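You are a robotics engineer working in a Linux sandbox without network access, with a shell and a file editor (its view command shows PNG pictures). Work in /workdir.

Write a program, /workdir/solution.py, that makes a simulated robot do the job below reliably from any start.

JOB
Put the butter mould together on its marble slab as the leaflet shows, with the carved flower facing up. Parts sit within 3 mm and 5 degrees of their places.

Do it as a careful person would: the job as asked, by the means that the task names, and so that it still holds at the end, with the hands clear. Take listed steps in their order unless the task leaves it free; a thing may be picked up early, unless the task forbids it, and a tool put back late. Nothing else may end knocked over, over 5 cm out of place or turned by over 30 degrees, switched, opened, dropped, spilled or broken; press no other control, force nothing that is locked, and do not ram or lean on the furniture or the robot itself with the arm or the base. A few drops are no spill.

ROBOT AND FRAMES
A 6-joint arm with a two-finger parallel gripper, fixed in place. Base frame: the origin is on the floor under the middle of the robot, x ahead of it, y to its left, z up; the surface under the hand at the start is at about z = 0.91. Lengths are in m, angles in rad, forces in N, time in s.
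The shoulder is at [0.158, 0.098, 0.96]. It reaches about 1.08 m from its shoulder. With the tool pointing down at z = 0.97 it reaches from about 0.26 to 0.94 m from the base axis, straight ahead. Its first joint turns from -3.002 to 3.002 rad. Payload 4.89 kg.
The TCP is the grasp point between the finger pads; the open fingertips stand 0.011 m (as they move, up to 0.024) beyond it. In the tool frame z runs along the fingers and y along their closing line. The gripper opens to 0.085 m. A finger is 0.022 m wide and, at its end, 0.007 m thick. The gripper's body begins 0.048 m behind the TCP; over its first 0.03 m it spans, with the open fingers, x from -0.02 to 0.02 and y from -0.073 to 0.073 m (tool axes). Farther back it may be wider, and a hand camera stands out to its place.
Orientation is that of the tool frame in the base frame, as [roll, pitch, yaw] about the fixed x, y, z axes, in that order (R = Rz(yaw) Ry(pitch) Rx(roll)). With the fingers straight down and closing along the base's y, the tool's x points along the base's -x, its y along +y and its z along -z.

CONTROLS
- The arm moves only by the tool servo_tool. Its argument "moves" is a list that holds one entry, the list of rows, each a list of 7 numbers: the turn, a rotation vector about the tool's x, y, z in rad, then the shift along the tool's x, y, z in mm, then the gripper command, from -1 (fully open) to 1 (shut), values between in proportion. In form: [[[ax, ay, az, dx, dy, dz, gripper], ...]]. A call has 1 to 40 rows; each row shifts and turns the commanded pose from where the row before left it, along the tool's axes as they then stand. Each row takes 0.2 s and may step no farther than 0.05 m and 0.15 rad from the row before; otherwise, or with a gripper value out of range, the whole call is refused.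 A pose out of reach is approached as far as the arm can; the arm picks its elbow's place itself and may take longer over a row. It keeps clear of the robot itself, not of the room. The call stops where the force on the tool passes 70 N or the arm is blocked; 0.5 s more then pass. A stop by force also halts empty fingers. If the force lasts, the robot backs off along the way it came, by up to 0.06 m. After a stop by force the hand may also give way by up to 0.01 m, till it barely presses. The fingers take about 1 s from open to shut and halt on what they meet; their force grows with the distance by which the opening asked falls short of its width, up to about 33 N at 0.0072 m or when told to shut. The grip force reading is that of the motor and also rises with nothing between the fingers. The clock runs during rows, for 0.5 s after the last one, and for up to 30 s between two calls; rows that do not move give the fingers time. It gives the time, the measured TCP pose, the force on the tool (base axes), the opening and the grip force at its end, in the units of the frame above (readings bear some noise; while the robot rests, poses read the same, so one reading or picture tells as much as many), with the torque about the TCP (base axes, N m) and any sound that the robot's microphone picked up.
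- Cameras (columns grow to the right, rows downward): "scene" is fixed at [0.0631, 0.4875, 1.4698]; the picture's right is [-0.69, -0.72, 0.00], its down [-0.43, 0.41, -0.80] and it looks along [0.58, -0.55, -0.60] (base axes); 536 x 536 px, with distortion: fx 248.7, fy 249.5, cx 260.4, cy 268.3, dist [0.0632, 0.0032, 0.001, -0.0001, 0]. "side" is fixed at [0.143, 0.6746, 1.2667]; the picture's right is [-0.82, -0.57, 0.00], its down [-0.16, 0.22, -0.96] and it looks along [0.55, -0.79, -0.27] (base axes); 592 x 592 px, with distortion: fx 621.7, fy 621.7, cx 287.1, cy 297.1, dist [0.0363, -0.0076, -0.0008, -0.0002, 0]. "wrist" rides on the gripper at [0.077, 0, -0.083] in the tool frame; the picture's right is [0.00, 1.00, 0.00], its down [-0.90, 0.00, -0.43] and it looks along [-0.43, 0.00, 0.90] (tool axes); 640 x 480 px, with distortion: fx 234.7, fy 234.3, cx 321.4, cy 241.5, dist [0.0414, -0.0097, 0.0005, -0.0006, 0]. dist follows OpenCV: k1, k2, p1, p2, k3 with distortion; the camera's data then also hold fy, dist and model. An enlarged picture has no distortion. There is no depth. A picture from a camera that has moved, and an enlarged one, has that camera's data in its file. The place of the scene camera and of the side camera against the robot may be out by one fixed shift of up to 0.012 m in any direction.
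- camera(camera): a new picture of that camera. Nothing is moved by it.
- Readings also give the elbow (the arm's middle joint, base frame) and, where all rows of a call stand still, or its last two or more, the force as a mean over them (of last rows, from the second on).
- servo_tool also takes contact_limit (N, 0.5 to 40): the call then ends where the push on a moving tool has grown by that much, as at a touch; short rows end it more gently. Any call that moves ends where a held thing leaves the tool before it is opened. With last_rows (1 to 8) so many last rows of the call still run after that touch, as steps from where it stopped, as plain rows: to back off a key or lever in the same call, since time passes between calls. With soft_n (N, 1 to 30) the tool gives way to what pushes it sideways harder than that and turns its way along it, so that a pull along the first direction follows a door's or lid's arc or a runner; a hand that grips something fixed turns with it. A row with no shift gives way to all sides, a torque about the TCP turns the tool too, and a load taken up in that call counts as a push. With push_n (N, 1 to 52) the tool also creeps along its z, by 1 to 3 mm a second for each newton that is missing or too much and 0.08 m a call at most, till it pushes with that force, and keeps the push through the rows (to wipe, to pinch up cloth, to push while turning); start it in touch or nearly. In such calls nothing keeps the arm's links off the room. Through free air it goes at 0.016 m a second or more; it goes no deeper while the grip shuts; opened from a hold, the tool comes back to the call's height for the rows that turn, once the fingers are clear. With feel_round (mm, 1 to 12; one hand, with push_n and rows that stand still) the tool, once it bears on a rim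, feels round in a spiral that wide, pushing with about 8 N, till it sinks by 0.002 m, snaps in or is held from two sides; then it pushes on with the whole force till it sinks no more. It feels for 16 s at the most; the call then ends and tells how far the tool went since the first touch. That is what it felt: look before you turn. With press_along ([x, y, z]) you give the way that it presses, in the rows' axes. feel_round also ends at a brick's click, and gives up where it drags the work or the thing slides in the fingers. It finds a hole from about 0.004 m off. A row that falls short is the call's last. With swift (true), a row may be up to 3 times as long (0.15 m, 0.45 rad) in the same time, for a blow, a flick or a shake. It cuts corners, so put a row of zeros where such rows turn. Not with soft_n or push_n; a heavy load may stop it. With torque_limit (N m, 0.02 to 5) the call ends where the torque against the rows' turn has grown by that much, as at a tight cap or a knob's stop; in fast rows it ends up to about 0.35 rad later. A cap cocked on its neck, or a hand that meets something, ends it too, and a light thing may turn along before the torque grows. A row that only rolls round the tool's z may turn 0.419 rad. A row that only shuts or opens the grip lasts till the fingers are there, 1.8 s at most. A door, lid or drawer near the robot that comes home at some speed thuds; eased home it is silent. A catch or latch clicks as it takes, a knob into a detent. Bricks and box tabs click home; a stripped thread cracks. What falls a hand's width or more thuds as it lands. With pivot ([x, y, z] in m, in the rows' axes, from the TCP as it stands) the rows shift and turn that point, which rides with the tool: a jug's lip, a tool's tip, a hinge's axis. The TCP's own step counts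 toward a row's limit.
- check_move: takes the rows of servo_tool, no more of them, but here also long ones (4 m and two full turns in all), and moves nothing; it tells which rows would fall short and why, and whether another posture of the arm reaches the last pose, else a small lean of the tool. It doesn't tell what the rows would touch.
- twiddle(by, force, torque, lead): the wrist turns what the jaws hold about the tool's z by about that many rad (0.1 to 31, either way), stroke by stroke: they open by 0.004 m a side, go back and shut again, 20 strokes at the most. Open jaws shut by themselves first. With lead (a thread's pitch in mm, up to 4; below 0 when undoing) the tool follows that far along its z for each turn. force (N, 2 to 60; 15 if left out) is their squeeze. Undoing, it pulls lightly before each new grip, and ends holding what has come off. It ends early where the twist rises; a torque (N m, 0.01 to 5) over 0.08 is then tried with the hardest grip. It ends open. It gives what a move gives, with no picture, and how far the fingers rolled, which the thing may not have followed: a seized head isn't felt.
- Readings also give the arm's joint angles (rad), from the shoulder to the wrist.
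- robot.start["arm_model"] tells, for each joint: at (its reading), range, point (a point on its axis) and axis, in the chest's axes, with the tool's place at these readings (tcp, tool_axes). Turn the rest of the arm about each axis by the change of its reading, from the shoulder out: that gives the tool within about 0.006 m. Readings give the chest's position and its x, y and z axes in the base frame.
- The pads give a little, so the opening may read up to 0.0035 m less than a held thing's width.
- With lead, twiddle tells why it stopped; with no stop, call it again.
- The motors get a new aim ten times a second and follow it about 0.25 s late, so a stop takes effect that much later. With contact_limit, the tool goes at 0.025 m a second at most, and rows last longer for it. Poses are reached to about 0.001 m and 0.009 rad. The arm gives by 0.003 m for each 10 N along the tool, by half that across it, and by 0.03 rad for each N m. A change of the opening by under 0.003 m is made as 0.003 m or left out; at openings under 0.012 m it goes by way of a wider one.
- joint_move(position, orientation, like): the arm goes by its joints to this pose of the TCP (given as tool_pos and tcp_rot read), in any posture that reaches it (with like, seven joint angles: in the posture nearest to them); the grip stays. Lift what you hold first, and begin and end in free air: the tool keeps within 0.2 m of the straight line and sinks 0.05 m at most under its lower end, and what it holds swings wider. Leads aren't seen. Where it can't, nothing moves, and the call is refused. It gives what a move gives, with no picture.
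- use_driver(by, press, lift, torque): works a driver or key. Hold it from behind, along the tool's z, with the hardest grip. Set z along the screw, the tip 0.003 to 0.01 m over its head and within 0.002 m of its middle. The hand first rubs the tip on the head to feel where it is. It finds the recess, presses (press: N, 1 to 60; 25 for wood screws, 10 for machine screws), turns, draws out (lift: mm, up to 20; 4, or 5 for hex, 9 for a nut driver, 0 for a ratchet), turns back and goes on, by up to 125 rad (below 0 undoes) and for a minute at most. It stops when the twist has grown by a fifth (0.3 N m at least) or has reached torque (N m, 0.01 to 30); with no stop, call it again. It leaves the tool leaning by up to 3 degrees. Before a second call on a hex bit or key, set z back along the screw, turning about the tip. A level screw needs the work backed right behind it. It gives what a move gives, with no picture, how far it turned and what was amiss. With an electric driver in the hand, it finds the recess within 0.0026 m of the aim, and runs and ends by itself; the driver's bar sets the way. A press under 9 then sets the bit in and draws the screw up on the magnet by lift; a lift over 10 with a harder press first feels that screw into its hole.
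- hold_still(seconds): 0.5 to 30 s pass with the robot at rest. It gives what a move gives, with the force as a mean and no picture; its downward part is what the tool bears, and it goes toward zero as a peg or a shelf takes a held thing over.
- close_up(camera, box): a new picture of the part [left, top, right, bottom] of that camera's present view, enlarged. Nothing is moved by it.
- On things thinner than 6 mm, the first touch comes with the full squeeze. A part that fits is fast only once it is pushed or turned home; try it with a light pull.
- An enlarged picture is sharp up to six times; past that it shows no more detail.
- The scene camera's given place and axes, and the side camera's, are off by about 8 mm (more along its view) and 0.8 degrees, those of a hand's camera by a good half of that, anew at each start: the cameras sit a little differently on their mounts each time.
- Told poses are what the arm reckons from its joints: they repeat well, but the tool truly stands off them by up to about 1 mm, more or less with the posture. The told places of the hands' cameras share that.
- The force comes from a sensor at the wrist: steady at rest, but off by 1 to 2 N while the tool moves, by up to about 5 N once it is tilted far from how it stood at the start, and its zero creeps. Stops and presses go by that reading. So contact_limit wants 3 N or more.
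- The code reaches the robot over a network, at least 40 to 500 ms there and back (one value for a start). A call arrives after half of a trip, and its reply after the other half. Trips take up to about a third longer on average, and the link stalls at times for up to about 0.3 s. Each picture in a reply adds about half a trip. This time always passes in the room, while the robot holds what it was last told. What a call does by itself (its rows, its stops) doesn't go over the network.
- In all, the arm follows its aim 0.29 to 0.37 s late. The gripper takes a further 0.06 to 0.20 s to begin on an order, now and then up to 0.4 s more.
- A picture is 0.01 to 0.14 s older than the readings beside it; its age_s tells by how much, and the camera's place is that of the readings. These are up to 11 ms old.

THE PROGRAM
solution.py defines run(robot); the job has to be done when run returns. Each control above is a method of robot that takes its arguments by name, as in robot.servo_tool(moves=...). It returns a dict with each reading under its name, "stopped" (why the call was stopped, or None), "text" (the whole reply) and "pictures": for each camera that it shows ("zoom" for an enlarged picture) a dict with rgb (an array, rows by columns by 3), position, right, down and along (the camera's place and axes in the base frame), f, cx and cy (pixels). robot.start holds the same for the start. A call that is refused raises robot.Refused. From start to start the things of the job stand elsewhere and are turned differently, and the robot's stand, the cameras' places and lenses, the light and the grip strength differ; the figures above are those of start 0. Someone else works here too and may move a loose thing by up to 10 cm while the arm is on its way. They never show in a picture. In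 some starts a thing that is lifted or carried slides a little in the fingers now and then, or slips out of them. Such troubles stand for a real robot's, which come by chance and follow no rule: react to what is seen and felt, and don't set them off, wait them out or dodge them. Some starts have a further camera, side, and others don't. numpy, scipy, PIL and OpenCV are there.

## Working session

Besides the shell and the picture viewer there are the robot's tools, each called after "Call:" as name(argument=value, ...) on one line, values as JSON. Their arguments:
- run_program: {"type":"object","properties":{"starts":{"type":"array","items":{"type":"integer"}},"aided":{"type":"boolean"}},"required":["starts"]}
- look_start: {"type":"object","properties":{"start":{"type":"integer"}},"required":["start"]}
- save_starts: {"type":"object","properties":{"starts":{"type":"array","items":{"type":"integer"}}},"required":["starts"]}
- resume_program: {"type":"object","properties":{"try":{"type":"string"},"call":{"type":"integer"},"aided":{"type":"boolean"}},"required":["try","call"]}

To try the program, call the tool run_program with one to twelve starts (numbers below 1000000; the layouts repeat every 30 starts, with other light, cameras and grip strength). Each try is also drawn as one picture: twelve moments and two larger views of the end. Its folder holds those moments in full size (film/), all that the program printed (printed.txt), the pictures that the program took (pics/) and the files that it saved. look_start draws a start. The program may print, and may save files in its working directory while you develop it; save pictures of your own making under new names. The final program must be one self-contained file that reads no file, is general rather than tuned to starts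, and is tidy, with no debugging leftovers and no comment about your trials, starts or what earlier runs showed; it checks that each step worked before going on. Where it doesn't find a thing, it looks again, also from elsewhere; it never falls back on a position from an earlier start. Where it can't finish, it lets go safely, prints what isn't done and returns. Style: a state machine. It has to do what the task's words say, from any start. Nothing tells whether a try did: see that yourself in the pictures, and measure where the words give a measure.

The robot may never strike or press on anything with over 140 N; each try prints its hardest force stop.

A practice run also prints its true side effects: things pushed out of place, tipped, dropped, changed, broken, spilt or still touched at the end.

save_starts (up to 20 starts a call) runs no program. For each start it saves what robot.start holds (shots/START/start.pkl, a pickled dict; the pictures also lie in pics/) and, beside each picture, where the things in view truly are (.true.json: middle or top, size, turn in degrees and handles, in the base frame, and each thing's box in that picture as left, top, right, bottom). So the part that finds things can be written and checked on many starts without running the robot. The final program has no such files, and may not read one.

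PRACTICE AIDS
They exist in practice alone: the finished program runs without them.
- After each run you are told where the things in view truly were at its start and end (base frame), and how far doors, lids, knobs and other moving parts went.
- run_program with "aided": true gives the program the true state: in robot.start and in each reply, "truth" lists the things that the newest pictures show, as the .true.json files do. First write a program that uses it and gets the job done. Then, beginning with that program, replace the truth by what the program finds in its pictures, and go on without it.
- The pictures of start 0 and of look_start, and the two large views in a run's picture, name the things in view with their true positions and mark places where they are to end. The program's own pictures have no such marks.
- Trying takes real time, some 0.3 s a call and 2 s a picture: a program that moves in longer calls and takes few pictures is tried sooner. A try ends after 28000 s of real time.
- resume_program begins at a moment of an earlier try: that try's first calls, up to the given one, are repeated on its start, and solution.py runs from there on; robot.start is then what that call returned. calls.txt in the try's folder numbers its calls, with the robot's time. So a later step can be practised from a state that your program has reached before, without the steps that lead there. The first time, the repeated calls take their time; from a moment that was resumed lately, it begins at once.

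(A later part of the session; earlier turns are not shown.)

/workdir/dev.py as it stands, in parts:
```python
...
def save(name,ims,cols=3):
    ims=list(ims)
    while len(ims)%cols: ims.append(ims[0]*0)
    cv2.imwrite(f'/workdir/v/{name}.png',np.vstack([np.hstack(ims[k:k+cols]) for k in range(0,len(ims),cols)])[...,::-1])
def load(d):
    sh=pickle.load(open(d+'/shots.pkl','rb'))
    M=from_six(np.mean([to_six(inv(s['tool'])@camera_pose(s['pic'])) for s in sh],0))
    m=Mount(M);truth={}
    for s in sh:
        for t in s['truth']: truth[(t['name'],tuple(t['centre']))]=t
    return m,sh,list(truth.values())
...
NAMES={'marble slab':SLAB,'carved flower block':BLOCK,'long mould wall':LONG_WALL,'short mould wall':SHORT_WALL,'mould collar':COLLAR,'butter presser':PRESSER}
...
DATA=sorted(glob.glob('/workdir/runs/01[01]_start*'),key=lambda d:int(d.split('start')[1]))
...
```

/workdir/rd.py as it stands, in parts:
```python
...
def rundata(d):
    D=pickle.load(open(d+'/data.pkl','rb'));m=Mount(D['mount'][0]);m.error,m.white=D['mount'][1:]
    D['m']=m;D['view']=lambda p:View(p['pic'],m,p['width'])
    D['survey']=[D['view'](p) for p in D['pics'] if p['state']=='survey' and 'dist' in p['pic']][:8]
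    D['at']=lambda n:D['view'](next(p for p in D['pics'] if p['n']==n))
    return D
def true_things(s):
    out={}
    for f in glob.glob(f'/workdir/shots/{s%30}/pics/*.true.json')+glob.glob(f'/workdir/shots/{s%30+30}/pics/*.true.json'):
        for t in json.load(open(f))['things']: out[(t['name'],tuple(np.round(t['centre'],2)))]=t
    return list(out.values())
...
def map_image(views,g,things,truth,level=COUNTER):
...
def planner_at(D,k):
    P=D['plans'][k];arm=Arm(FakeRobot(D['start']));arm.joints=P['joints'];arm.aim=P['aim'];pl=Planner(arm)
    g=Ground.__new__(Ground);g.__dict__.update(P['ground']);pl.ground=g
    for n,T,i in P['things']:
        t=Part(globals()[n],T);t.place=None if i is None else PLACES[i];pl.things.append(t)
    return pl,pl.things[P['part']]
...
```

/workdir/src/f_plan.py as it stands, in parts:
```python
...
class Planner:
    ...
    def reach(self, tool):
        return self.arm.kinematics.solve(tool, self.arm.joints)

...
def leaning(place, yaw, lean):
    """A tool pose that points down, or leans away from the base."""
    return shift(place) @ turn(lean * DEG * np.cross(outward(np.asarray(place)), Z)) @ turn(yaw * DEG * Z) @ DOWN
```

```bash
cd /workdir && cat src/x_debug.py && cat dev.py && cat rd.py && cat summ.py && cat t12.py t16.py && ls runs
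```

```text
import pickle,time,sys
np.set_printoptions(precision=2,suppress=True,linewidth=200)
NAME={id(v):k for k,v in list(globals().items()) if isinstance(v,Shape)}
LOG=open('log.txt','w')
def log(*a): print(*a,file=LOG,flush=True)
def six(T):
    s=to_six(T); return np.r_[s[:3]/MM,s[3:]/DEG]
def draw(view,items):
    img=np.clip(view.rgb,0,255).astype(np.uint8)
    for shape,T in items:
        ok=~shape.hides(shape.points+1e-4*(shape.faces_a+shape.faces_b),apply(inv(T),view.pose[:3,3]))
        for u in view.project(apply(T,shape.points[ok])):
            if np.abs(u).max()<5000: cv2.circle(img,tuple(np.round(u*16).astype(int)),10,(0,255,0),-1,cv2.LINE_AA,4)
    return img
class Spy:
    def __init__(s,robot): s.r=robot;s.n=0;s.job=None;s.state='';s.pics=[]
    def __getattr__(s,n):
        f=getattr(s.r,n)
        if n in('start','Refused'): return f
        def g(**k):
            o=f(**k);s.n+=1;j=s.job
            if n in('camera','close_up'):
                s.pics.append(dict(n=s.n,state=s.state,pic=list(o['pictures'].values())[0],width=j.arm.width,tool=j.arm.pose,truth=o.get('truth')))
            elif s.state in VERBOSE or o['stopped']:
                P=pose(o['tool_pos'],Rotation.from_euler('xyz',o['tcp_rot']).as_matrix());e='';F=np.array(o.get('mean force',o['wrist_force']));M=np.array(o['wrist_torque'])
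                if j.held is not None and getattr(j,'seat',None) is not None and s.state not in('take',):
                    e=six(inv(j.seat)@P@j.held);F=j.seat[:3,:3].T@F;M=j.seat[:3,:3].T@M
                if s.state=='take' and j.held is None: e=six(inv(j.part.pose@j.grip.tool)@P)
                log('    #%d t%.0f'%(s.n,o['t']),len(k.get('moves',[[]])[0]),{a:b for a,b in k.items() if a not in('moves','press_along')} or '',e,'F',F.round(1),'M',M,'w%.1f'%(o['width']/MM),(o['stopped'] or '')[:60])
                if 'feel_round' in k: log('      ',o['text'][o['text'].find('the tool went'):][:200].replace('\n',' | '))
            return o
        return g
VERBOSE=('insert','take','set_down','recover')
_fit=fit
def fit(shape,guess,views,spread,reach=6*MM,others=(),frame=None):
    f=_fit(shape,guess,views,spread,reach,others,frame)
    if SPY.state not in('survey','inspect'):
        log('    fit #%d'%SPY.n,NAME[id(shape)],'%.2f'%f.share,six(inv(guess)@f.pose))
        cv2.imwrite('fit_%03d_%s.jpg'%(SPY.n,NAME[id(shape)]),np.hstack([draw(v,[(shape,f.pose)]) for v in views])[...,::-1])
        FITS.append((SPY.n,NAME[id(shape)],guess,spread,reach,[(NAME[id(s)],T) for s,T in others],frame,f.pose))
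    return f
FITS=[];PLANS=[]
def wrap(name):
    f=getattr(Job,name)
    def g(self):
        SPY.state=name;log('%s #%d t%.0f'%(name,SPY.n,self.arm.reply['t']),NAME[id(self.part.shape)] if self.part and name!='choose' else '')
        if name=='plan': PLANS.append(dict(n=SPY.n,things=[(NAME[id(t.shape)],t.pose,next((k for k,p in enumerate(PLACES) if p is t.place),None)) for t in self.planner.things],part=self.planner.things.index(self.part),joints=self.arm.joints,aim=self.arm.aim,ground=self.planner.ground.__dict__))
        try: r=f(self)
        except Trouble as e: log('  TROUBLE',e);raise
        if name=='plan': log('   grip',six(self.grip.tool@inv(DOWN)),'%.0f'%(self.grip.opening/MM),'->',self.place.name if self.place else six(self.goal))
        if name=='inspect': log('   pose',self.part.middle/MM,self.part.up,'tilt %.1f'%(np.arccos(min(1,np.abs(self.part.pose[2,:3]).max()))/DEG))
        if name=='survey': log('   found',[(NAME[id(t.shape)],(t.middle/MM).round().tolist(),t.up.tolist()) for t in self.planner.things if not t.place])
        if name=='check' and self.goal is not None: log('   result',six(inv(self.slab.pose@self.goal)@self.part.pose),bool(self.part.place))
        return r
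    g.__name__=name;setattr(Job,name,g)
_identify=identify
def identify(shape,guess,views,others,reach):
    f=_identify(shape,guess,views,others,reach)
    if SPY.state=='inspect':
        log('    identify %.2f'%f.share,six(inv(guess)@f.pose))
        cv2.imwrite('fit_%03d_%s.jpg'%(SPY.n,NAME[id(shape)]),np.hstack([draw(v,[(shape,f.pose)]) for v in views])[...,::-1])
    return f
for _n in 'survey choose inspect plan take carry insert release check recover finish set_down let_go press_home'.split():
    if hasattr(Job,_n): wrap(_n)
def run(robot):
    global SPY
    SPY=Spy(robot);job=Job(SPY);SPY.job=job
    try: job.run()
    finally:
        m=job.eye.mount
        pickle.dump(dict(pics=SPY.pics,fits=FITS,plans=PLANS,start={k:v for k,v in robot.start.items() if k!='pictures'},mount=(m.told,m.error,m.white)),open('data.pkl','wb'))
        print('troubles',job.troubles,'cpu %.0f'%time.process_time())
import pickle,glob,time,sys
for _f in('a_base','b_shapes','c_arm','d_vision','e_find'):
    try: _src=open(f'/workdir/src/{_f}.py').read()
    except FileNotFoundError: continue
    exec(compile(_src,_f,'exec'))
np.set_printoptions(precision=2,suppress=True,linewidth=200)
def draw(view,items,scale=1):
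    img=cv2.resize(np.clip(view.rgb,0,255).astype(np.uint8),None,fx=scale,fy=scale,interpolation=cv2.INTER_CUBIC)
    for shape,T in items:
        ok=~shape.hides(shape.points+1e-4*(shape.faces_a+shape.faces_b),apply(inv(T),view.pose[:3,3]))
        for u in view.project(apply(T,shape.points[ok])):
            if np.abs(u).max()<5000: cv2.circle(img,tuple(np.round(((u+.5)*scale-.5)*16).astype(int)),8,(0,255,0),-1,cv2.LINE_AA,4)
    cs,_=cv2.findContours(cv2.resize(view.free,None,fx=scale,fy=scale),cv2.RETR_LIST,cv2.CHAIN_APPROX_NONE);cv2.drawContours(img,cs,-1,(255,0,255),1)
    return img
def save(name,ims,cols=3):
    ims=list(ims)
    while len(ims)%cols: ims.append(ims[0]*0)
    cv2.imwrite(f'/workdir/v/{name}.png',np.vstack([np.hstack(ims[k:k+cols]) for k in range(0,len(ims),cols)])[...,::-1])
def load(d):
    sh=pickle.load(open(d+'/shots.pkl','rb'))
    M=from_six(np.mean([to_six(inv(s['tool'])@camera_pose(s['pic'])) for s in sh],0))
    m=Mount(M);truth={}
    for s in sh:
        for t in s['truth']: truth[(t['name'],tuple(t['centre']))]=t
    return m,sh,list(truth.values())
SETS=sorted(glob.glob('/workdir/runs/00[78]_start*'))
NAMES={'marble slab':SLAB,'carved flower block':BLOCK,'long mould wall':LONG_WALL,'short mould wall':SHORT_WALL,'mould collar':COLLAR,'butter presser':PRESSER}
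def truth_poses(t):
    """candidate poses for a truth item"""
    s=NAMES[t['name']];out=[]
    yaw=t['yaw']*DEG+(np.pi/2 if s is SHORT_WALL else 0)
    if t['tilt']>45: Rs=[turn(yaw*Z)@turn(k*np.pi/2*X) for k in(1,-1)]+[turn((yaw+np.pi)*Z)@turn(k*np.pi/2*X) for k in(1,-1)]
    else: Rs=[turn(yaw*Z)]
    return s,[shift(t['centre'])@R@shift(-s.middle) for R in Rs]
def getset(d):
    m,sh,truth=load(d); m.error=pickle.load(open(d+'/X.pkl','rb'))
    m.balance([View(s['pic'],m,s['width']) for s in sh if s['name']=='survey'])
    return m,[View(s['pic'],m,s['width']) for s in sh if s['name']=='survey'],[t for t in truth if t['name'] in NAMES]

def match(shape,T,truth):
    c=apply(T,shape.middle)
    ts=[t for t in truth if NAMES[t['name']] is shape]
    if not ts: return None
    t=min(ts,key=lambda t:norm(c-t['centre']))
    yaw=t['yaw']*DEG+(np.pi/2 if shape is SHORT_WALL else 0)
    dy=(np.degrees(np.arctan2(T[1,0],T[0,0])-yaw)+90)%180-90
    return (c-t['centre'])/MM,dy,np.degrees(np.arccos(T[2,2])),t['tilt']
LABEL={v:k for k,v in NAMES.items()}
for _f in('f_plan','g_job'): exec(compile(open(f'/workdir/src/{_f}.py').read(),_f,'exec'))
DATA=sorted(glob.glob('/workdir/runs/01[01]_start*'),key=lambda d:int(d.split('start')[1]))
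def getdata(d):
    D=pickle.load(open(d+'/data.pkl','rb'));m=Mount(D['mount'][0]);m.error,m.white=D['mount'][1:]
    D['m']=m;D['things']=[(globals()[n],T) for n,T in D['things']];D['truth']=[t for t in D['truth'] if t['name'] in NAMES]
    D['view']=lambda k:View(D['shots'][k]['pic'],m,D['shots'][k]['width'])
    return D
def full_err(shape,T,truth):
    c=apply(T,shape.middle);t=min([t for t in truth if NAMES[t['name']] is shape],key=lambda t:norm(c-t['centre']))
    yaw=t['yaw']*DEG+(np.pi/2 if shape is SHORT_WALL else np.pi);per=360 if shape is LONG_WALL else 180
    return (c-t['centre'])/MM,(np.degrees(np.arctan2(T[1,0],T[0,0])-yaw)+per/2)%per-per/2,np.degrees(np.arccos(abs(T[2,2]) if shape is SHORT_WALL else T[2,2]))-t['tilt']
from dev import *
import json
def rundata(d):
    D=pickle.load(open(d+'/data.pkl','rb'));m=Mount(D['mount'][0]);m.error,m.white=D['mount'][1:]
    D['m']=m;D['view']=lambda p:View(p['pic'],m,p['width'])
    D['survey']=[D['view'](p) for p in D['pics'] if p['state']=='survey' and 'dist' in p['pic']][:8]
    D['at']=lambda n:D['view'](next(p for p in D['pics'] if p['n']==n))
    return D
def true_things(s):
    out={}
    for f in glob.glob(f'/workdir/shots/{s%30}/pics/*.true.json')+glob.glob(f'/workdir/shots/{s%30+30}/pics/*.true.json'):
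        for t in json.load(open(f))['things']: out[(t['name'],tuple(np.round(t['centre'],2)))]=t
    return list(out.values())
def find_all(views):
    things=[(SLAB,T) for T in search(SLAB,views,1,[])]
    for shape,c in ((COLLAR,1),(BLOCK,1),(PRESSER,1),(LONG_WALL,2),(SHORT_WALL,2)):
        things+=[(shape,T) for T in search(shape,views,c,things)]
    return things
def map_image(views,g,things,truth,level=COUNTER):
    tot=0;cnt=0
    for v in views:
        px=v.project(GRID+level*Z);seen=v.sample(v.free,px)
        tot=tot+v.sample(v.rgb,px)*seen[...,None];cnt=cnt+seen
    img=np.clip(tot/(cnt[...,None]+1e-3)*1.3,0,255).astype(np.uint8)
    img=cv2.resize(img,None,fx=2,fy=2)
    def cont(mask,col):
        cs,_=cv2.findContours(cv2.resize(mask.astype(np.uint8),None,fx=2,fy=2,interpolation=0),cv2.RETR_LIST,cv2.CHAIN_APPROX_NONE);cv2.drawContours(img,cs,-1,col,1)
    cont(g.room==0,(255,0,0));cont(g.level>COUNTER,(0,128,255));cont(g.bare,(255,255,0))
    P=lambda p:tuple(int(v) for v in ((p[:2]-GRID[0,0,:2])/CELL*2)[::-1])
    for s,T in things:
        for p in apply(T,s.points): cv2.circle(img,P(p),0,(0,255,0))
    for t in truth:
        if t['name'] in NAMES: continue
        R=turn(t['yaw']*DEG*Z)[:3,:3];c=np.array(t['centre']);h=np.array(t['size'])/2
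        cv2.polylines(img,[np.array([P(c+R@(h*k)) for k in([1,1,0],[1,-1,0],[-1,-1,0],[-1,1,0])])],True,(255,0,255),1)
    return img[::-1,::-1].copy()
class FakeRobot:
    def __init__(s,start): s.start=start
def planner_at(D,k):
    P=D['plans'][k];arm=Arm(FakeRobot(D['start']));arm.joints=P['joints'];arm.aim=P['aim'];pl=Planner(arm)
    g=Ground.__new__(Ground);g.__dict__.update(P['ground']);pl.ground=g
    for n,T,i in P['things']:
        t=Part(globals()[n],T);t.place=None if i is None else PLACES[i];pl.things.append(t)
    return pl,pl.things[P['part']]
def why(pl,tool,opening,part):
    j=pl.reach(tool)
    if j is None: return 'reach'
    _,axes,points=pl.arm.kinematics.forward(j);corners=[*points[2:5],points[5]-.1*axes[5],points[5]]
    links=np.concatenate([np.linspace(a,b,6) for a,b in zip(corners,corners[1:])])
    G=gripper(round(opening/MM));p=apply(tool,G.skin)
    return 'q6 %.2f links tall %.0f hand tall %.0f floor %.0f things %s'%(j[5],pl.ground.distance(links).min()/MM-50,pl.ground.distance(p).min()/MM,pl.ground.height(p).min()/MM,[round(gap(G,tool,*t)/MM) for t in pl.others(part)])
import sys,glob,re
for d in sorted(glob.glob(f'/workdir/runs/{sys.argv[1]}_start*'),key=lambda d:int(d.split('start')[1])):
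    if sys.argv[2:] and d.split('start')[1] not in sys.argv[2:]: continue
    L=open(d+'/log.txt').read().split('\n');out=[];st=''
    for k,l in enumerate(L):
        if l and not l.startswith(' '):
            st=l.split()
            if st[0]=='insert':
                n=0
                for m in L[k+1:]:
                    if not m.startswith(' '): break
                    n+='contact_limit' in m and 'stopped' in m;last=m
                h=re.findall(r'\[([^\]]*)\]',last)[0].split()[2]
                out.append(f"{st[-1][:2]}({n},{float(h):.0f})")
            if st[0]=='set_down': out.append('down')
        if 'TROUBLE' in l: out.append(f'!{st[0]}{st[1]}:{l[10:45]}')
    print(d.split('_')[-1],' '.join(out),st[2] if len(st)>2 else '')
from rd import *
sets=[]
for d in DATA:
    D=pickle.load(open(d+'/data.pkl','rb'));tr=[t for t in D['truth'] if 'size' in t];E=getdata(d)
    V=[E['view'](k) for k in range(len(E['shots'])) if 'dist' in E['shots'][k]['pic']][:8]
    sets.append((d[-7:],V,E['things'],tr))
D=rundata('runs/013_start5');sets.append(('5',D['survey'],[(NAMES[a],T) for a,T in pickle.load(open('runs/013_start5/things.pkl','rb'))],[dict(name='bread bin lid',centre=[.81,-.41,1.1],size=[.278,.298,.06],yaw=90)]))
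print(sorted({(t['name'],tuple(t['size']),tuple(t['foot_top_z'])) for t in tr if t['name'] not in NAMES}))
ims=[]
for n,V,things,tr in sets:
    g=Ground(V,things)
    lid=next(t for t in tr if t['name']=='bread bin lid');c=lid['centre']
    xs=np.arange(c[0]-.145,c[0]+.05,.02);out=[]
    for x in xs:
        P=np.c_[np.full(100,x),c[1]+.139+np.linspace(.1,-.098,100),np.zeros(100)];m=g.room[g.cells(P)]==0
        out.append(100-2*np.argmax(m) if m.any() else -99)
    P=np.c_[c[0]-.149-np.linspace(.1,-.098,100),np.full(100,c[1]+.1),np.zeros(100)];m=g.room[g.cells(P)]==0
    print(n,out,'front',100-2*np.argmax(m))
    ims.append(cv2.resize(map_image(V,g,things,[t for t in tr if t['name'] in('bread bin lid','spice carousel','butter mould leaflet','toaster')])[:660,100:1000],None,fx=.5,fy=.5,interpolation=cv2.INTER_AREA))
save('a',ims,4)
from rd import *
D=rundata('runs/014_start14');pl,part=planner_at(D,-1);print(part.middle)
for g in list(upright_grips(part.shape,(0,15,-15,30,-30,45,-45,60,-60))):
    if g.opening<.025 and abs(apply(g.tool,fingertip(g.width)*Z)[0])>.03:
        t=part.pose@g.tool;w=why(pl,t,g.opening,part)
        if w!='reach': print(apply(t,fingertip(g.width)*Z)*1000,t[:3,2],t[1,0].round(1),w,'|',why(pl,pl.lifts(t)[1],g.opening,part)[:40])
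D=rundata('runs/014_start1')
for k,P in enumerate(D['plans']):
    pl,part=planner_at(D,k)
    if part.shape is SHORT_WALL:
        goals=[pl.things[0].pose@p.pose@T for p in PLACES if p.shape is SHORT_WALL and not any(t.place is p for t in pl.things) for T in(np.eye(4),HALF_TURN)]
        g,goal=pl.choose(part,((g,goals) for g in upright_grips(part.shape)));print(P['n'],why(pl,goal@g.tool,.017,part))
003_start0
004_start0
005_start0
006_start0
007_start2
007_start3
008_start0
008_start11
008_start12
008_start14
008_start15
008_start20
008_start22
008_start24
008_start25
008_start31
008_start4
008_start8
009_start0
010_start0
010_start3
011_start11
011_start12
011_start14
011_start15
011_start22
011_start24
011_start25
011_start31
011_start4
011_start8
012_start1
012_start5
013_start1
013_start14
013_start20
013_start5
014_start1
014_start14
014_start4
014_start5
```

```bash
cd /workdir && cat > t17.py <<'E'
from rd import *
D=rundata('runs/014_start14');pl,part=planner_at(D,-1)
tr=true_things(14)
print([(t['name'],t['centre'],t.get('size'),t.get('yaw')) for t in tr if t['name'] not in NAMES])
img=map_image(D['survey'],pl.ground,pl.things,[t for t in tr if 'size' in t and 'yaw' in t])
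save('a',[img],1)
E
python3 t17.py; cat runs/014_start14/log.txt | cut -c1-190 | head -150
```

```text
[('bread bin lid', [0.91, -0.36, 1.119], [0.278, 0.298, 0.062], 90.0)]
survey #0 t0 
   found [('SLAB', [581.0, -108.0, 928.0], [0.0, 0.0, 1.0]), ('COLLAR', [699.0, 148.0, 928.0], [0.0, 0.0, 1.0]), ('BLOCK', [661.0, 345.0, 930.0], [0.0, 0.0, 1.0]), ('PRESSER', [743.0, 336.0,
choose #26 t65 
inspect #26 t65 BLOCK
    identify 0.95 [-0.1   0.15 -0.46 -0.    0.   -0.15]
   pose [660.83 344.43 929.38] [0. 0. 1.] tilt 0.0
plan #30 t99 BLOCK
   grip [ 33.48   0.    28.29  23.49   0.   178.46] 66 -> flower block
take #30 t99 BLOCK
    #31 t109 40  [ -44.15   11.96 -135.     -3.55    4.74  -89.12] F [-0.2 -0.3  0.9] M [ 0.05 -0.03  0.03] w66.3 
    #32 t114 21  [-21.32  -0.01 -77.24   0.23  -0.13   0.1 ] F [ 0.4 -0.4  1. ] M [0.1  0.04 0.02] w66.3 
    fit #33 BLOCK 0.94 [ 0.07 -0.48 -0.25 -0.   -0.1  -0.03]
    #34 t120 21 {'contact_limit': 5} [-1.51 -0.71 -0.04  0.23 -0.22  0.08] F [-0.2  0.   0.1] M [ 0.01 -0.04  0.04] w66.3 
    #35 t122 5  [-1.52 -0.81 -0.03  0.23 -0.22  0.08] F [-0.2 -0.1  0.2] M [ 0.03 -0.06  0.05] w50.0 
    #36 t124 5   F [ 0.3 -0.3 -0.8] M [ 0.03  0.04 -0.01] w50.0 
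    #37 t126 5   F [-0.8 -0.3 -0.5] M [ 0.06 -0.13  0.04] w50.0 
carry #37 t126 BLOCK
    fit #39 BLOCK 0.88 [-0.11  0.06 -0.16  0.01 -0.04  0.  ]
    fit #39 SLAB 0.96 [ 0.15 -0.27 -0.32 -0.03  0.16 -0.04]
    fit #41 BLOCK 0.90 [-0.01  0.01 -0.13 -0.02 -0.05  0.01]
    fit #41 SLAB 0.94 [ 0.05 -0.33  0.24 -0.02  0.04  0.02]
insert #41 t134 BLOCK
    #42 t139 20 {'contact_limit': 4} [ 0.72  0.16  0.52  0.27 -0.33 -0.25] F [ 0.7 -0.8  0.1] M [0.05 0.12 0.  ] w50.0 stopped in row 20: the force on the tool changed by as much 
release #42 t139 BLOCK
check #45 t145 BLOCK
    fit #49 SLAB 0.99 [-0.23  0.67  0.14  0.05 -0.02  0.02]
    fit #49 BLOCK 0.96 [-0.13 -0.05  0.21  0.06 -0.08 -0.27]
   result [-0.13 -0.05  0.21  0.06 -0.08 -0.27] True
choose #49 t152 
inspect #49 t152 LONG_WALL
    identify 0.96 [-0.15  0.05 -0.93  0.   -0.   -0.13]
   pose [824.74   0.27 952.32] [0. 0. 1.] tilt 0.0
plan #53 t160 LONG_WALL
   grip [  20.    0.   80.    0.   -0. -180.] 28 -> long wall
take #53 t160 LONG_WALL
    #54 t166 21  [  0.58   0.23 -79.88   0.21   0.     0.08] F [-0.7  0.2  0.4] M [-0.04 -0.13  0.  ] w27.6 
    fit #55 LONG_WALL 0.95 [-0.26  0.17  0.15  0.06  0.02 -0.01]
    #56 t172 21 {'contact_limit': 5} [-0.19 -0.81  0.36  0.14  0.02  0.08] F [ 0.2 -0.1  1.1] M [0.   0.   0.02] w27.6 
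    #57 t174 5  [-0.29 -0.82  0.26  0.14  0.02  0.08] F [ 0.  -0.2  1.1] M [0.05 0.02 0.01] w12.0 
    #58 t176 5   F [ 0.2  0.4 -1.6] M [-0.06  0.04  0.01] w12.0 
    #59 t178 5   F [-0.4  0.7 -1.2] M [-0.11 -0.07  0.  ] w12.0 
carry #59 t178 LONG_WALL
    fit #61 LONG_WALL 0.80 [ 0.31  0.01  0.   -0.   -0.05 -0.01]
    fit #61 SLAB 0.97 [-0.08 -0.02 -0.11  0.05  0.08 -0.01]
    fit #63 LONG_WALL 0.82 [ 0.07  0.04 -0.    0.01 -0.04 -0.03]
    fit #63 SLAB 0.96 [ 0.44 -0.39  0.17  0.04  0.02  0.03]
insert #63 t186 LONG_WALL
    #64 t193 38 {'contact_limit': 4} [-0.19  0.06 10.81 -0.15 -0.25  0.1 ] F [0.2 0.1 0.1] M [ 0.01 -0.07  0.02] w12.0 stopped in row 30: the force on the tool changed by as much 
    #65 t195 3  [-0.43  0.06 13.57 -0.15 -0.08  0.1 ] F [ 0.   0.5 -0.8] M [-0.1  -0.01  0.01] w12.0 
    #66 t196 14 {'contact_limit': 4} [-0.26 -0.05 10.65 -0.15 -0.13  0.1 ] F [-0.8  0.7  0.2] M [-0.1  -0.17  0.03] w12.0 stopped in row 6: the force on the tool changed by as much a
    #67 t198 3  [-0.99  0.61 13.57 -0.15 -0.08  0.1 ] F [-0.4  0.  -1.1] M [-0.07 -0.06 -0.  ] w12.0 
    #68 t200 14 {'contact_limit': 4} [-0.8   0.6  10.75 -0.15 -0.13  0.1 ] F [-0.5 -0.4  0.8] M [ 0.04 -0.14  0.02] w12.0 stopped in row 6: the force on the tool changed by as much a
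    #69 t201 3  [-0.73  0.4  13.81  0.38  0.04  0.1 ] F [-0.8  0.6 -1.1] M [-0.09 -0.15 -0.01] w12.0 
    #70 t203 14 {'contact_limit': 4} [-0.67  0.31 10.67  0.38 -0.07  0.1 ] F [-0.7  0.1  0.4] M [-0.02 -0.17  0.  ] w12.0 stopped in row 5: the force on the tool changed by as much a
    #71 t205 3  [ 0.38  1.1  14.03  0.26  0.1   0.22] F [-1.3 -0.5 -0.8] M [-0.09 -0.16  0.01] w12.0 
    #72 t207 14 {'contact_limit': 4} [ 0.42  0.93 10.89  0.32 -0.02  0.1 ] F [ 0.5  0.3 -0.1] M [-0.07 -0.01 -0.  ] w12.0 stopped in row 6: the force on the tool changed by as much a
    #73 t208 3  [-0.53  0.3  13.71  0.32  0.04  0.1 ] F [ 0.2  0.2 -1.4] M [-0.05 -0.01 -0.  ] w12.0 
    #74 t210 14 {'contact_limit': 4} [-0.71  0.85 10.77  0.26 -0.08  0.1 ] F [-0.2 -0.6  0.6] M [ 0.04 -0.09  0.01] w12.0 stopped in row 6: the force on the tool changed by as much a
    #75 t212 3  [-0.01  0.89 13.85  0.15  0.15  0.16] F [-1.9 -1.6 -1.6] M [-0.06 -0.16  0.01] w12.0 
    #76 t213 14 {'contact_limit': 4} [ 0.43  1.05 10.89  0.26 -0.02  0.1 ] F [-0.5  0.  -0.1] M [-0.06 -0.16  0.  ] w12.0 stopped in row 6: the force on the tool changed by as much a
    #77 t215 3  [-1.57 -0.11 14.01  0.32  0.04  0.1 ] F [-0.2  0.2 -0.8] M [-0.01 -0.08 -0.01] w12.0 
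    #78 t217 14 {'contact_limit': 4} [-1.49 -0.   10.67  0.32 -0.08  0.1 ] F [-0.4  0.2  0.8] M [-0.04 -0.13  0.01] w12.0 stopped in row 6: the force on the tool changed by as much a
    #79 t218 3  [-1.85  1.11 13.79  0.03 -0.02  0.16] F [ 0.5 -1.5 -1.1] M [-0.21 -0.14  0.02] w12.0 
    #80 t220 14 {'contact_limit': 4} [-1.73  1.02 10.63  0.26  0.1   0.1 ] F [-1.1 -0.6 -0.1] M [-0.01 -0.15 -0.02] w12.0 stopped in row 5: the force on the tool changed by as much a
    #81 t222 3  [ 0.45  0.1  13.62  0.38  0.04  0.1 ] F [-0.6 -0.  -0.9] M [-0.02 -0.09 -0.02] w12.0 
    #82 t223 14 {'contact_limit': 4} [ 0.35  0.31 10.7   0.38 -0.02  0.1 ] F [-0.7  0.7  0.8] M [-0.09 -0.15  0.01] w12.0 stopped in row 5: the force on the tool changed by as much a
    #83 t225 3  [-0.32  1.3  13.39  0.03 -0.02  0.1 ] F [ 0.5 -1.9 -1.2] M [-0.21 -0.08  0.01] w12.0 
    #84 t227 14 {'contact_limit': 4} [-0.05  1.9  10.41  0.03 -0.25  0.1 ] F [-0.4 -0.7 -0.2] M [ 0.03 -0.02  0.02] w12.0 stopped in row 7: the force on the tool changed by as much a
    #85 t228 3  [-0.   -0.22 13.39  0.38 -0.3   0.1 ] F [ 0.3  3.  -0.7] M [-0.02 -0.11 -0.01] w12.0 
    #86 t230 14 {'contact_limit': 4} [-0.19 -0.38 10.27  0.03 -0.36  0.1 ] F [-0.6 -0.1  0.4] M [ 0.04 -0.11  0.02] w12.0 stopped in row 6: the force on the tool changed by as much a
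    #87 t232 3  [ 1.78 -0.06 13.61  0.03 -0.25  0.1 ] F [-1.1 -0.2 -1. ] M [ 0.01 -0.19 -0.01] w12.0 
    #88 t234 14 {'contact_limit': 4} [ 2.05 -0.07 10.47  0.03 -0.36  0.1 ] F [-0.3  0.1  0.6] M [-0.02 -0.12  0.  ] w12.0 stopped in row 6: the force on the tool changed by as much a
    #89 t235 3  [-2.    0.27 13.71  0.03 -0.25  0.1 ] F [ 0.3  0.3 -0.7] M [-0.05  0.01 -0.  ] w12.0 
    #90 t237 14 {'contact_limit': 4} [-2.1   0.28 10.21  0.03 -0.25  0.1 ] F [-0.6  0.2 -0.4] M [-0.04 -0.08 -0.01] w12.0 stopped in row 6: the force on the tool changed by as much a
    #91 t239 3  [ 1.85  0.48 13.01 -0.15 -0.25  0.1 ] F [-0.7 -1.3 -0.6] M [-0.09 -0.07  0.01] w12.0 
    #92 t241 14 {'contact_limit': 4} [ 1.99  0.43 10.27  0.03 -0.36  0.1 ] F [0.2 0.2 0.3] M [-0.09 -0.06 -0.  ] w12.0 stopped in row 6: the force on the tool changed by as much a
    #93 t242 3  [-2.12  0.65 13.39  0.32 -0.02  0.1 ] F [ 0.5 -0.5 -0.9] M [0.07 0.02 0.01] w12.0 
    #94 t244 14 {'contact_limit': 4} [-2.33  0.57 10.49  0.32 -0.02  0.1 ] F [ 0.1 -0.7  0.6] M [ 0.08 -0.07  0.01] w12.0 stopped in row 6: the force on the tool changed by as much a
    #95 t246 3  [-2.59  0.86 13.49  0.15 -0.02  0.1 ] F [ 0.1 -1.6 -1.1] M [-0.12 -0.11  0.02] w12.0 
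    #96 t248 14 {'contact_limit': 4} [-2.55  0.8  10.15  0.32 -0.13  0.1 ] F [-0.9 -0.2  1. ] M [-0.04 -0.2   0.  ] w12.0 stopped in row 6: the force on the tool changed by as much a
    #97 t249 3  [ 1.8   0.29 13.04  0.32  0.1   0.1 ] F [-0.3  0.4 -1.5] M [-0.08 -0.06 -0.01] w12.0 
    #98 t251 14 {'contact_limit': 4} [ 1.97  0.29 10.9   0.32 -0.02  0.1 ] F [-0.9  1.2 -0. ] M [-0.17 -0.16  0.01] w12.0 stopped in row 5: the force on the tool changed by as much a
  TROUBLE the part does not go in
recover #98 t251 LONG_WALL
    #99 t253 5  [ 1.7   0.24 35.2   0.32 -0.02  0.1 ] F [-1.  -0.2 -0.9] M [ 0.02 -0.17  0.  ] w12.0 
    #100 t254 5  [ 1.42  0.3  89.94  0.32  0.1   0.1 ] F [-0.5 -0.4 -1.1] M [ 0.04 -0.1   0.  ] w12.0 
set_down #100 t254 LONG_WALL
    #101 t258 12  [ 0.27 -0.02 38.82 -0.08  0.11 -0.12] F [-0.7 -0.1 -0.8] M [-0.02 -0.13  0.01] w12.0 
    #102 t260 4  [-0.72 -0.12 15.42 -0.08  0.11 -0.24] F [-0.4  0.6  0. ] M [-0.12 -0.08  0.02] w12.0 
    #103 t262 23 {'contact_limit': 3} [-0.74  0.09  9.68 -0.08  0.28 -0.24] F [-0.1  0.3  0.5] M [-0.08  0.05  0.  ] w12.0 stopped in row 9: the force on the tool changed by as much a
release #103 t262 LONG_WALL
inspect #106 t268 LONG_WALL
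    identify 0.93 [-0.53  0.16 -9.98  0.08 -0.28  0.25]
   pose [498.89  59.23 942.7 ] [0. 0. 1.] tilt 0.0
plan #110 t275 LONG_WALL
   grip [  20.    0.   80.    0.   -0. -180.] 28 -> long wall
take #110 t275 LONG_WALL
    #111 t278 9  [ -0.64  -0.07 -79.6   -0.09   0.4   -0.3 ] F [-1.   0.4  0.5] M [-0.09 -0.16  0.02] w28.3 
    fit #112 LONG_WALL 0.96 [ 0.13  0.05  0.04  0.1  -0.    0.02]
    #113 t284 21 {'contact_limit': 5} [-1.12 -0.08  0.84 -0.19  0.4  -0.29] F [-0.6 -1.   0.8] M [ 0.14 -0.12  0.01] w28.3 
    #114 t286 5  [-1.12 -0.08  0.74 -0.19  0.4   0.23] F [-0.6 -0.8  0.8] M [ 0.12 -0.15  0.02] w12.0 
    #115 t288 5   F [-0.7  0.6 -1. ] M [-0.07 -0.14 -0.03] w12.0 
    #116 t290 5   F [-0.6  0.1 -1.5] M [-0.01 -0.13  0.  ] w12.0 
carry #116 t290 LONG_WALL
    fit #118 LONG_WALL 0.90 [ 0.02  0.07  0.01  0.03 -0.02 -0.02]
    fit #118 SLAB 0.96 [-0.12  0.17  0.06  0.05  0.04 -0.05]
    fit #120 LONG_WALL 0.85 [ 0.04  0.05 -0.04  0.01 -0.02 -0.03]
    fit #120 SLAB 0.96 [ 0.04 -0.06  0.03  0.04  0.05 -0.02]
insert #120 t295 LONG_WALL
    #121 t302 38 {'contact_limit': 4} [ 0.27  0.41 10.66  0.32  0.11  0.25] F [-0.1 -0.6  0.3] M [ 0.03 -0.05  0.01] w12.0 stopped in row 29: the force on the tool changed by as much 
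    #122 t303 3  [ 0.2   0.57 13.3   0.43  0.22  0.25] F [-0.6  0.  -1.3] M [ 0.   -0.1  -0.01] w12.0 
    #123 t307 14 {'contact_limit': 4} [-0.18  0.54  0.16  0.32  0.11  0.25] F [-0.2 -0.2  1.4] M [-0.04 -0.04  0.01] w12.0 
release #123 t307 LONG_WALL
check #126 t313 LONG_WALL
    fit #130 SLAB 0.97 [ 0.09  0.36 -0.11 -0.06 -0.1   0.03]
    fit #130 LONG_WALL 0.83 [ 0.21  0.85  0.07  0.24 -0.17 -0.02]
   result [ 0.21  0.85  0.07  0.24 -0.17 -0.02] True
choose #130 t319 
inspect #130 t319 LONG_WALL
    identify 0.97 [-0.48 -0.3  -0.53  0.    0.   -0.06]
   pose [ 928.53 -121.93  952.31] [0. 0. 1.] tilt 0.0
plan #134 t326 LONG_WALL
  TROUBLE no grip leaves room for the hand
recover #134 t326 LONG_WALL
    #135 t332 3   F [-0.6 -0.7 -0.2] M [ 0.06 -0.14  0.05] w28.3 
survey #135 t332 LONG_WALL
   found [('SLAB', [581.0, -108.0, 928.0], [0.0, 0.0, 1.0]), ('COLLAR', [699.0, 147.0, 928.0], [0.0, 0.0, 1.0]), ('PRESSER', [743.0, 336.0, 963.0], [0.0, 0.0, 1.0]), ('LONG_WALL', [928.0, -1
choose #154 t378 
inspect #154 t378 LONG_WALL
    identify 0.97 [-1.1   2.5   0.99  3.01  0.34 -0.02]
   pose [ 928.31 -121.83  953.22] [0. 0. 1.] tilt 0.0
plan #158 t400 LONG_WALL
  TROUBLE no grip leaves room for the hand
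recover #158 t400 LONG_WALL
    #159 t406 3   F [-0.7 -0.6 -0.3] M [ 0.03 -0.15  0.04] w84.7 
survey #159 t406 LONG_WALL
   found [('SLAB', [581.0, -108.0, 928.0], [0.0, 0.0, 1.0]), ('COLLAR', [699.0, 148.0, 928.0], [0.0, 0.0, 1.0]), ('PRESSER', [743.0, 336.0, 962.0], [0.0, 0.0, 1.0]), ('LONG_WALL', [929.0, -1
choose #178 t452 
inspect #178 t452 LONG_WALL
    identify 0.97 [-0.18 -0.2  -0.34  0.    0.   -0.01]
   pose [ 928.52 -122.03  952.71] [0. 0. 1.] tilt 0.0
plan #182 t474 LONG_WALL
  TROUBLE no grip leaves room for the hand
recover #182 t474 LONG_WALL
    #183 t478 3   F [-0.1 -0.1 -0.6] M [-0.02 -0.04  0.01] w84.7 
survey #183 t478 LONG_WALL
   found [('SLAB', [581.0, -108.0, 928.0], [0.0, 0.0, 1.0]), ('COLLAR', [699.0, 148.0, 928.0], [0.0, 0.0, 1.0]), ('PRESSER', [743.0, 336.0, 963.0], [0.0, 0.0, 1.0]), ('LONG_WALL', [929.0, -1
choose #202 t525 
inspect #202 t525 LONG_WALL
    identify 0.97 [-0.83 -0.08 -0.31  0.    0.   -0.1 ]
```

View /workdir/v/a.png

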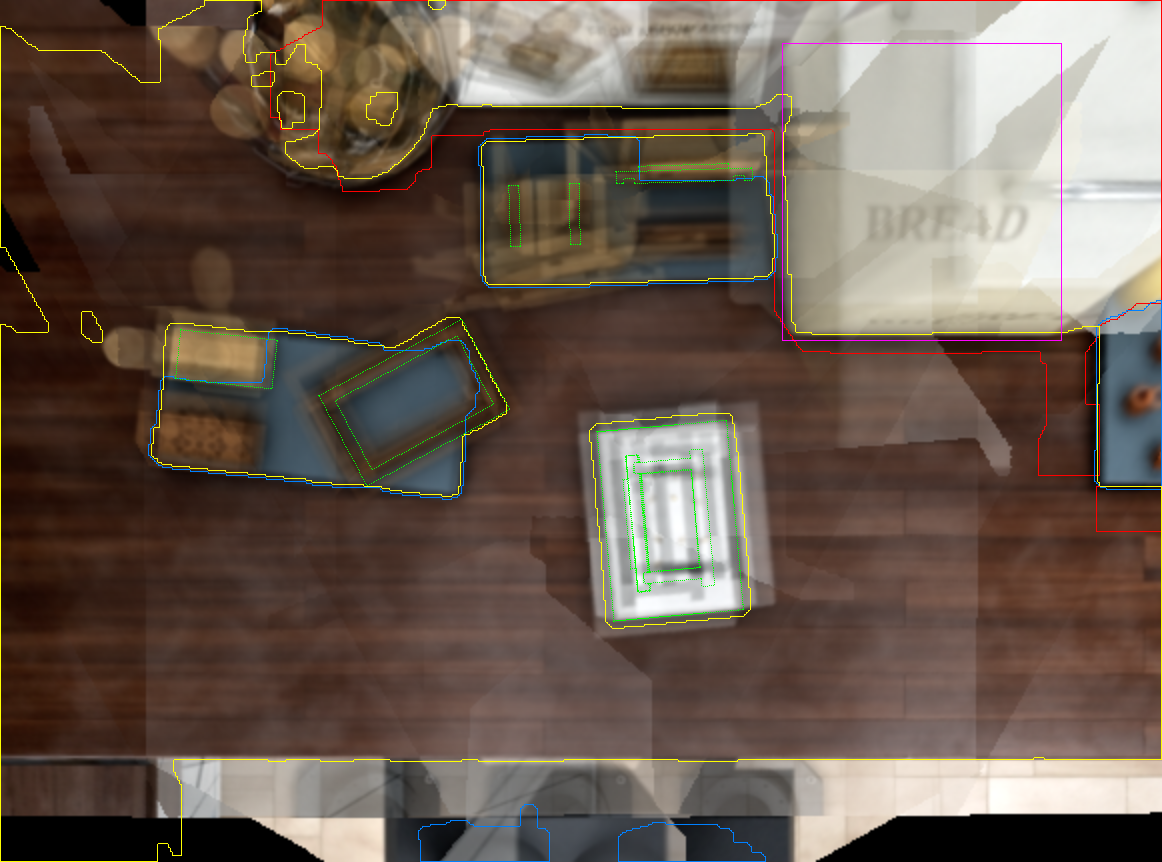

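```bash
cd /workdir && cat > t18.py <<'E'
from rd import *
for d in DATA:
    D=pickle.load(open(d+'/data.pkl','rb'))
    for t in D['truth']:
        if 'leaflet' in t['name']: print(d[-7:],{k:v for k,v in t.items() if k in('centre','size','yaw','tilt','foot_top_z')},[t['centre'] for t in D['truth'] if t['name']=='long mould wall'])
for s in range(30):
    tt=true_things(s)
    print(s,[(t['centre'],t['yaw']) for t in tt if 'leaflet' in t['name']][:1],[(t['centre'][:2],t['yaw']) for t in tt if t['name']=='long mould wall'])
D=rundata('runs/014_start14');pl,part=planner_at(D,-1)
M=D['m'].told
for lean in (20,30,40,50,60):
  for yaw in (180,150,120,90,-90,-120,-150):
    best=None
    for x in np.arange(.8,1.2,.01):
        T=leaning([x,-0.05,1.24],yaw,lean)
        if pl.reach(T) is not None: best=T
    if best is not None: print(lean,yaw,best[:3,3],(best@M)[:3,3],(best@M)[:3,2])
E
python3 t18.py
```

```text
_start0 {'centre': [1.09, -0.05, 1.043], 'size': [0.3, 0.193, 0.265], 'yaw': -90.0, 'tilt': 0, 'foot_top_z': [0.91, 1.175]} [[0.91, -0.039, 0.953], [0.78, 0.134, 0.943]]
_start3 {'centre': [1.004, -0.15, 1.043], 'size': [0.3, 0.193, 0.265], 'yaw': -90.0, 'tilt': 0, 'foot_top_z': [0.91, 1.175]} [[0.641, -0.128, 0.951], [0.612, -0.28, 0.924]]
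_start4 {'centre': [0.99, -0.05, 1.043], 'size': [0.3, 0.193, 0.265], 'yaw': -90.0, 'tilt': 0, 'foot_top_z': [0.91, 1.175]} [[0.76, -0.116, 0.953], [0.673, 0.086, 0.924]]
_start8 {'centre': [1.004, -0.096, 1.043], 'size': [0.3, 0.193, 0.265], 'yaw': -90.0, 'tilt': 0, 'foot_top_z': [0.91, 1.175]} [[0.725, 0.052, 0.952], [0.778, -0.163, 0.953]]
start11 {'centre': [1.09, -0.1, 1.043], 'size': [0.3, 0.193, 0.265], 'yaw': -90.0, 'tilt': 0, 'foot_top_z': [0.91, 1.175]} [[0.775, 0.008, 0.943], [0.769, -0.195, 0.92]]
start12 {'centre': [1.14, -0.05, 1.043], 'size': [0.3, 0.193, 0.265], 'yaw': -90.0, 'tilt': 0, 'foot_top_z': [0.91, 1.175]} [[0.811, -0.171, 0.943], [0.934, 0.031, 0.953]]
start14 {'centre': [1.09, -0.05, 1.043], 'size': [0.3, 0.193, 0.265], 'yaw': -90.0, 'tilt': 0, 'foot_top_z': [0.91, 1.175]} [[0.824, 0.0, 0.953], [0.928, -0.123, 0.953]]
start15 {'centre': [0.99, -0.05, 1.043], 'size': [0.3, 0.193, 0.265], 'yaw': -90.0, 'tilt': 0, 'foot_top_z': [0.91, 1.175]} [[0.64, -0.011, 0.924], [0.808, -0.114, 0.953]]
start22 {'centre': [0.99, 0.0, 1.043], 'size': [0.3, 0.193, 0.265], 'yaw': -90.0, 'tilt': 0, 'foot_top_z': [0.91, 1.175]} [[0.652, -0.002, 0.943], [0.79, 0.009, 0.953]]
start24 {'centre': [1.09, -0.2, 1.043], 'size': [0.3, 0.193, 0.265], 'yaw': -90.0, 'tilt': 0, 'foot_top_z': [0.91, 1.175]} [[0.789, -0.224, 0.943], [0.943, -0.26, 0.953]]
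start25 {'centre': [1.09, -0.15, 1.043], 'size': [0.3, 0.193, 0.265], 'yaw': -90.0, 'tilt': 0, 'foot_top_z': [0.91, 1.175]} [[0.869, -0.212, 0.953], [0.811, -0.233, 0.943]]
start31 {'centre': [1.09, -0.1, 1.043], 'size': [0.3, 0.193, 0.265], 'yaw': -90.0, 'tilt': 0, 'foot_top_z': [0.91, 1.175]} [[0.771, -0.118, 0.943], [0.747, 0.098, 0.953]]
0 [] [([0.91, -0.039], -179.0), ([0.78, 0.133], -104.0)]
1 [] [([0.771, -0.118], 107.0), ([0.747, 0.098], 76.0)]
2 [] [([0.603, -0.109], 17.0), ([0.793, -0.101], -176.0)]
3 [] [([0.641, -0.128], 15.0), ([0.612, -0.28], 148.0)]
4 [] [([0.76, -0.116], -91.0), ([0.673, 0.086], 108.0)]
5 [] [([0.748, -0.221], -24.0), ([0.663, -0.07], 112.0)]
6 [] [([0.619, -0.197], -2.0), ([0.765, -0.168], -101.0)]
7 [] [([0.744, -0.038], 29.0), ([0.943, -0.11], 90.0)]
8 [] [([0.725, 0.052], 178.0), ([0.778, -0.163], -97.0)]
9 [] [([0.867, -0.11], -90.0), ([0.746, -0.124], 122.0)]
10 [] [([0.822, -0.124], 90.0), ([0.668, -0.037], 137.0)]
11 [] [([0.775, 0.008], 97.0), ([0.769, -0.195], -47.0)]
12 [] [([0.811, -0.171], 152.0), ([0.934, 0.031], -179.0)]
13 [] [([0.812, 0.068], -116.0), ([0.793, -0.197], -91.0)]
14 [] [([0.824, 0.0], -79.0), ([0.928, -0.123], 92.0)]
15 [] [([0.64, -0.011], 50.0), ([0.808, -0.114], 87.0)]
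16 [] [([0.656, -0.093], 149.0), ([0.872, -0.092], 99.0)]
17 [] [([0.703, -0.061], 99.0), ([0.859, -0.142], 82.0)]
18 [] [([0.728, 0.11], -73.0), ([0.893, -0.06], 90.0)]
19 [] [([0.713, -0.015], -94.0), ([0.854, -0.125], -71.0)]
20 [] [([0.654, -0.067], -11.0), ([0.822, 0.265], -88.0)]
21 [] [([0.72, 0.027], -67.0), ([0.893, -0.16], 90.0)]
22 [] [([0.652, -0.002], -75.0), ([0.79, 0.009], -1.0)]
23 [] [([0.615, -0.156], -164.0), ([0.798, 0.019], -92.0)]
24 [] [([0.789, -0.224], -100.0), ([0.943, -0.26], 90.0)]
25 [] [([0.869, -0.212], -90.0), ([0.811, -0.233], -98.0)]
26 [] [([0.75, -0.019], 6.0), ([0.943, -0.11], 90.0)]
27 [] [([0.749, 0.012], -83.0), ([0.719, -0.208], 148.0)]
28 [] [([0.767, -0.11], -90.0), ([0.635, -0.095], -98.0)]
29 [] [([0.72, -0.164], 82.0), ([0.843, -0.16], 90.0)]
20 180 [ 0.89 -0.05  1.24] [ 0.93 -0.05  1.34] [-0.1  -0.02 -1.  ]
20 150 [ 0.89 -0.05  1.24] [ 0.92 -0.09  1.34] [-0.04  0.2  -0.98]
20 120 [ 0.89 -0.05  1.24] [ 0.9  -0.11  1.33] [ 0.11  0.35 -0.93]
20 90 [ 0.89 -0.05  1.24] [ 0.86 -0.12  1.32] [ 0.31  0.41 -0.86]
20 -90 [ 0.89 -0.05  1.24] [0.86 0.03 1.32] [ 0.31 -0.45 -0.84]
20 -120 [ 0.89 -0.05  1.24] [0.9  0.02 1.33] [ 0.11 -0.39 -0.91]
20 -150 [ 0.89 -0.05  1.24] [ 0.92 -0.01  1.34] [-0.04 -0.23 -0.97]
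30 180 [ 0.95 -0.05  1.24] [ 0.97 -0.05  1.35] [ 0.08 -0.03 -1.  ]
30 150 [ 0.95 -0.05  1.24] [ 0.97 -0.09  1.35] [ 0.13  0.19 -0.97]
30 120 [ 0.95 -0.05  1.24] [ 0.94 -0.11  1.33] [ 0.27  0.35 -0.9 ]
30 90 [ 0.95 -0.05  1.24] [ 0.91 -0.12  1.31] [ 0.45  0.41 -0.79]
30 -90 [ 0.95 -0.05  1.24] [0.91 0.03 1.31] [ 0.45 -0.45 -0.77]
30 -120 [ 0.95 -0.05  1.24] [0.94 0.02 1.33] [ 0.26 -0.4  -0.88]
30 -150 [ 0.95 -0.05  1.24] [ 0.97 -0.01  1.34] [ 0.13 -0.24 -0.96]
40 180 [ 0.98 -0.05  1.24] [ 0.98 -0.05  1.35] [ 0.25 -0.03 -0.97]
40 150 [ 1.   -0.05  1.24] [ 1.   -0.08  1.35] [ 0.3   0.18 -0.94]
40 120 [ 1.   -0.05  1.24] [ 0.98 -0.11  1.33] [ 0.42  0.34 -0.84]
40 90 [ 1.   -0.05  1.24] [ 0.95 -0.12  1.31] [ 0.58  0.4  -0.71]
40 -90 [ 1.   -0.05  1.24] [0.95 0.03 1.3 ] [ 0.57 -0.46 -0.68]
40 -120 [ 1.   -0.05  1.24] [0.98 0.02 1.33] [ 0.41 -0.4  -0.82]
40 -150 [ 1.   -0.05  1.24] [ 1.   -0.01  1.34] [ 0.29 -0.25 -0.92]
50 180 [ 0.91 -0.05  1.24] [ 0.9  -0.05  1.35] [ 0.41 -0.05 -0.91]
50 150 [ 1.04 -0.05  1.24] [ 1.02 -0.08  1.35] [ 0.46  0.17 -0.87]
50 120 [ 1.04 -0.05  1.24] [ 1.   -0.11  1.32] [ 0.56  0.33 -0.76]
50 90 [ 1.04 -0.05  1.24] [ 0.98 -0.12  1.3 ] [ 0.7  0.4 -0.6]
50 -90 [ 1.04 -0.05  1.24] [0.98 0.03 1.29] [ 0.68 -0.46 -0.56]
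50 -120 [ 1.04 -0.05  1.24] [1.   0.02 1.32] [ 0.55 -0.41 -0.73]
50 -150 [ 1.04 -0.05  1.24] [ 1.02 -0.01  1.34] [ 0.45 -0.25 -0.86]
60 180 [ 0.82 -0.05  1.24] [ 0.79 -0.04  1.35] [ 0.57 -0.06 -0.82]
60 150 [ 1.07 -0.05  1.24] [ 1.03 -0.08  1.34] [ 0.6   0.17 -0.78]
60 120 [ 1.07 -0.05  1.24] [ 1.02 -0.11  1.32] [ 0.68  0.33 -0.65]
60 90 [ 1.07 -0.05  1.24] [ 1.   -0.12  1.28] [ 0.79  0.39 -0.47]
60 -90 [ 1.07 -0.05  1.24] [1.   0.03 1.28] [ 0.77 -0.47 -0.43]
60 -120 [ 1.07 -0.05  1.24] [1.02 0.02 1.31] [ 0.67 -0.41 -0.62]
60 -150 [ 1.07 -0.05  1.24] [ 1.03 -0.01  1.34] [ 0.59 -0.26 -0.76]
```

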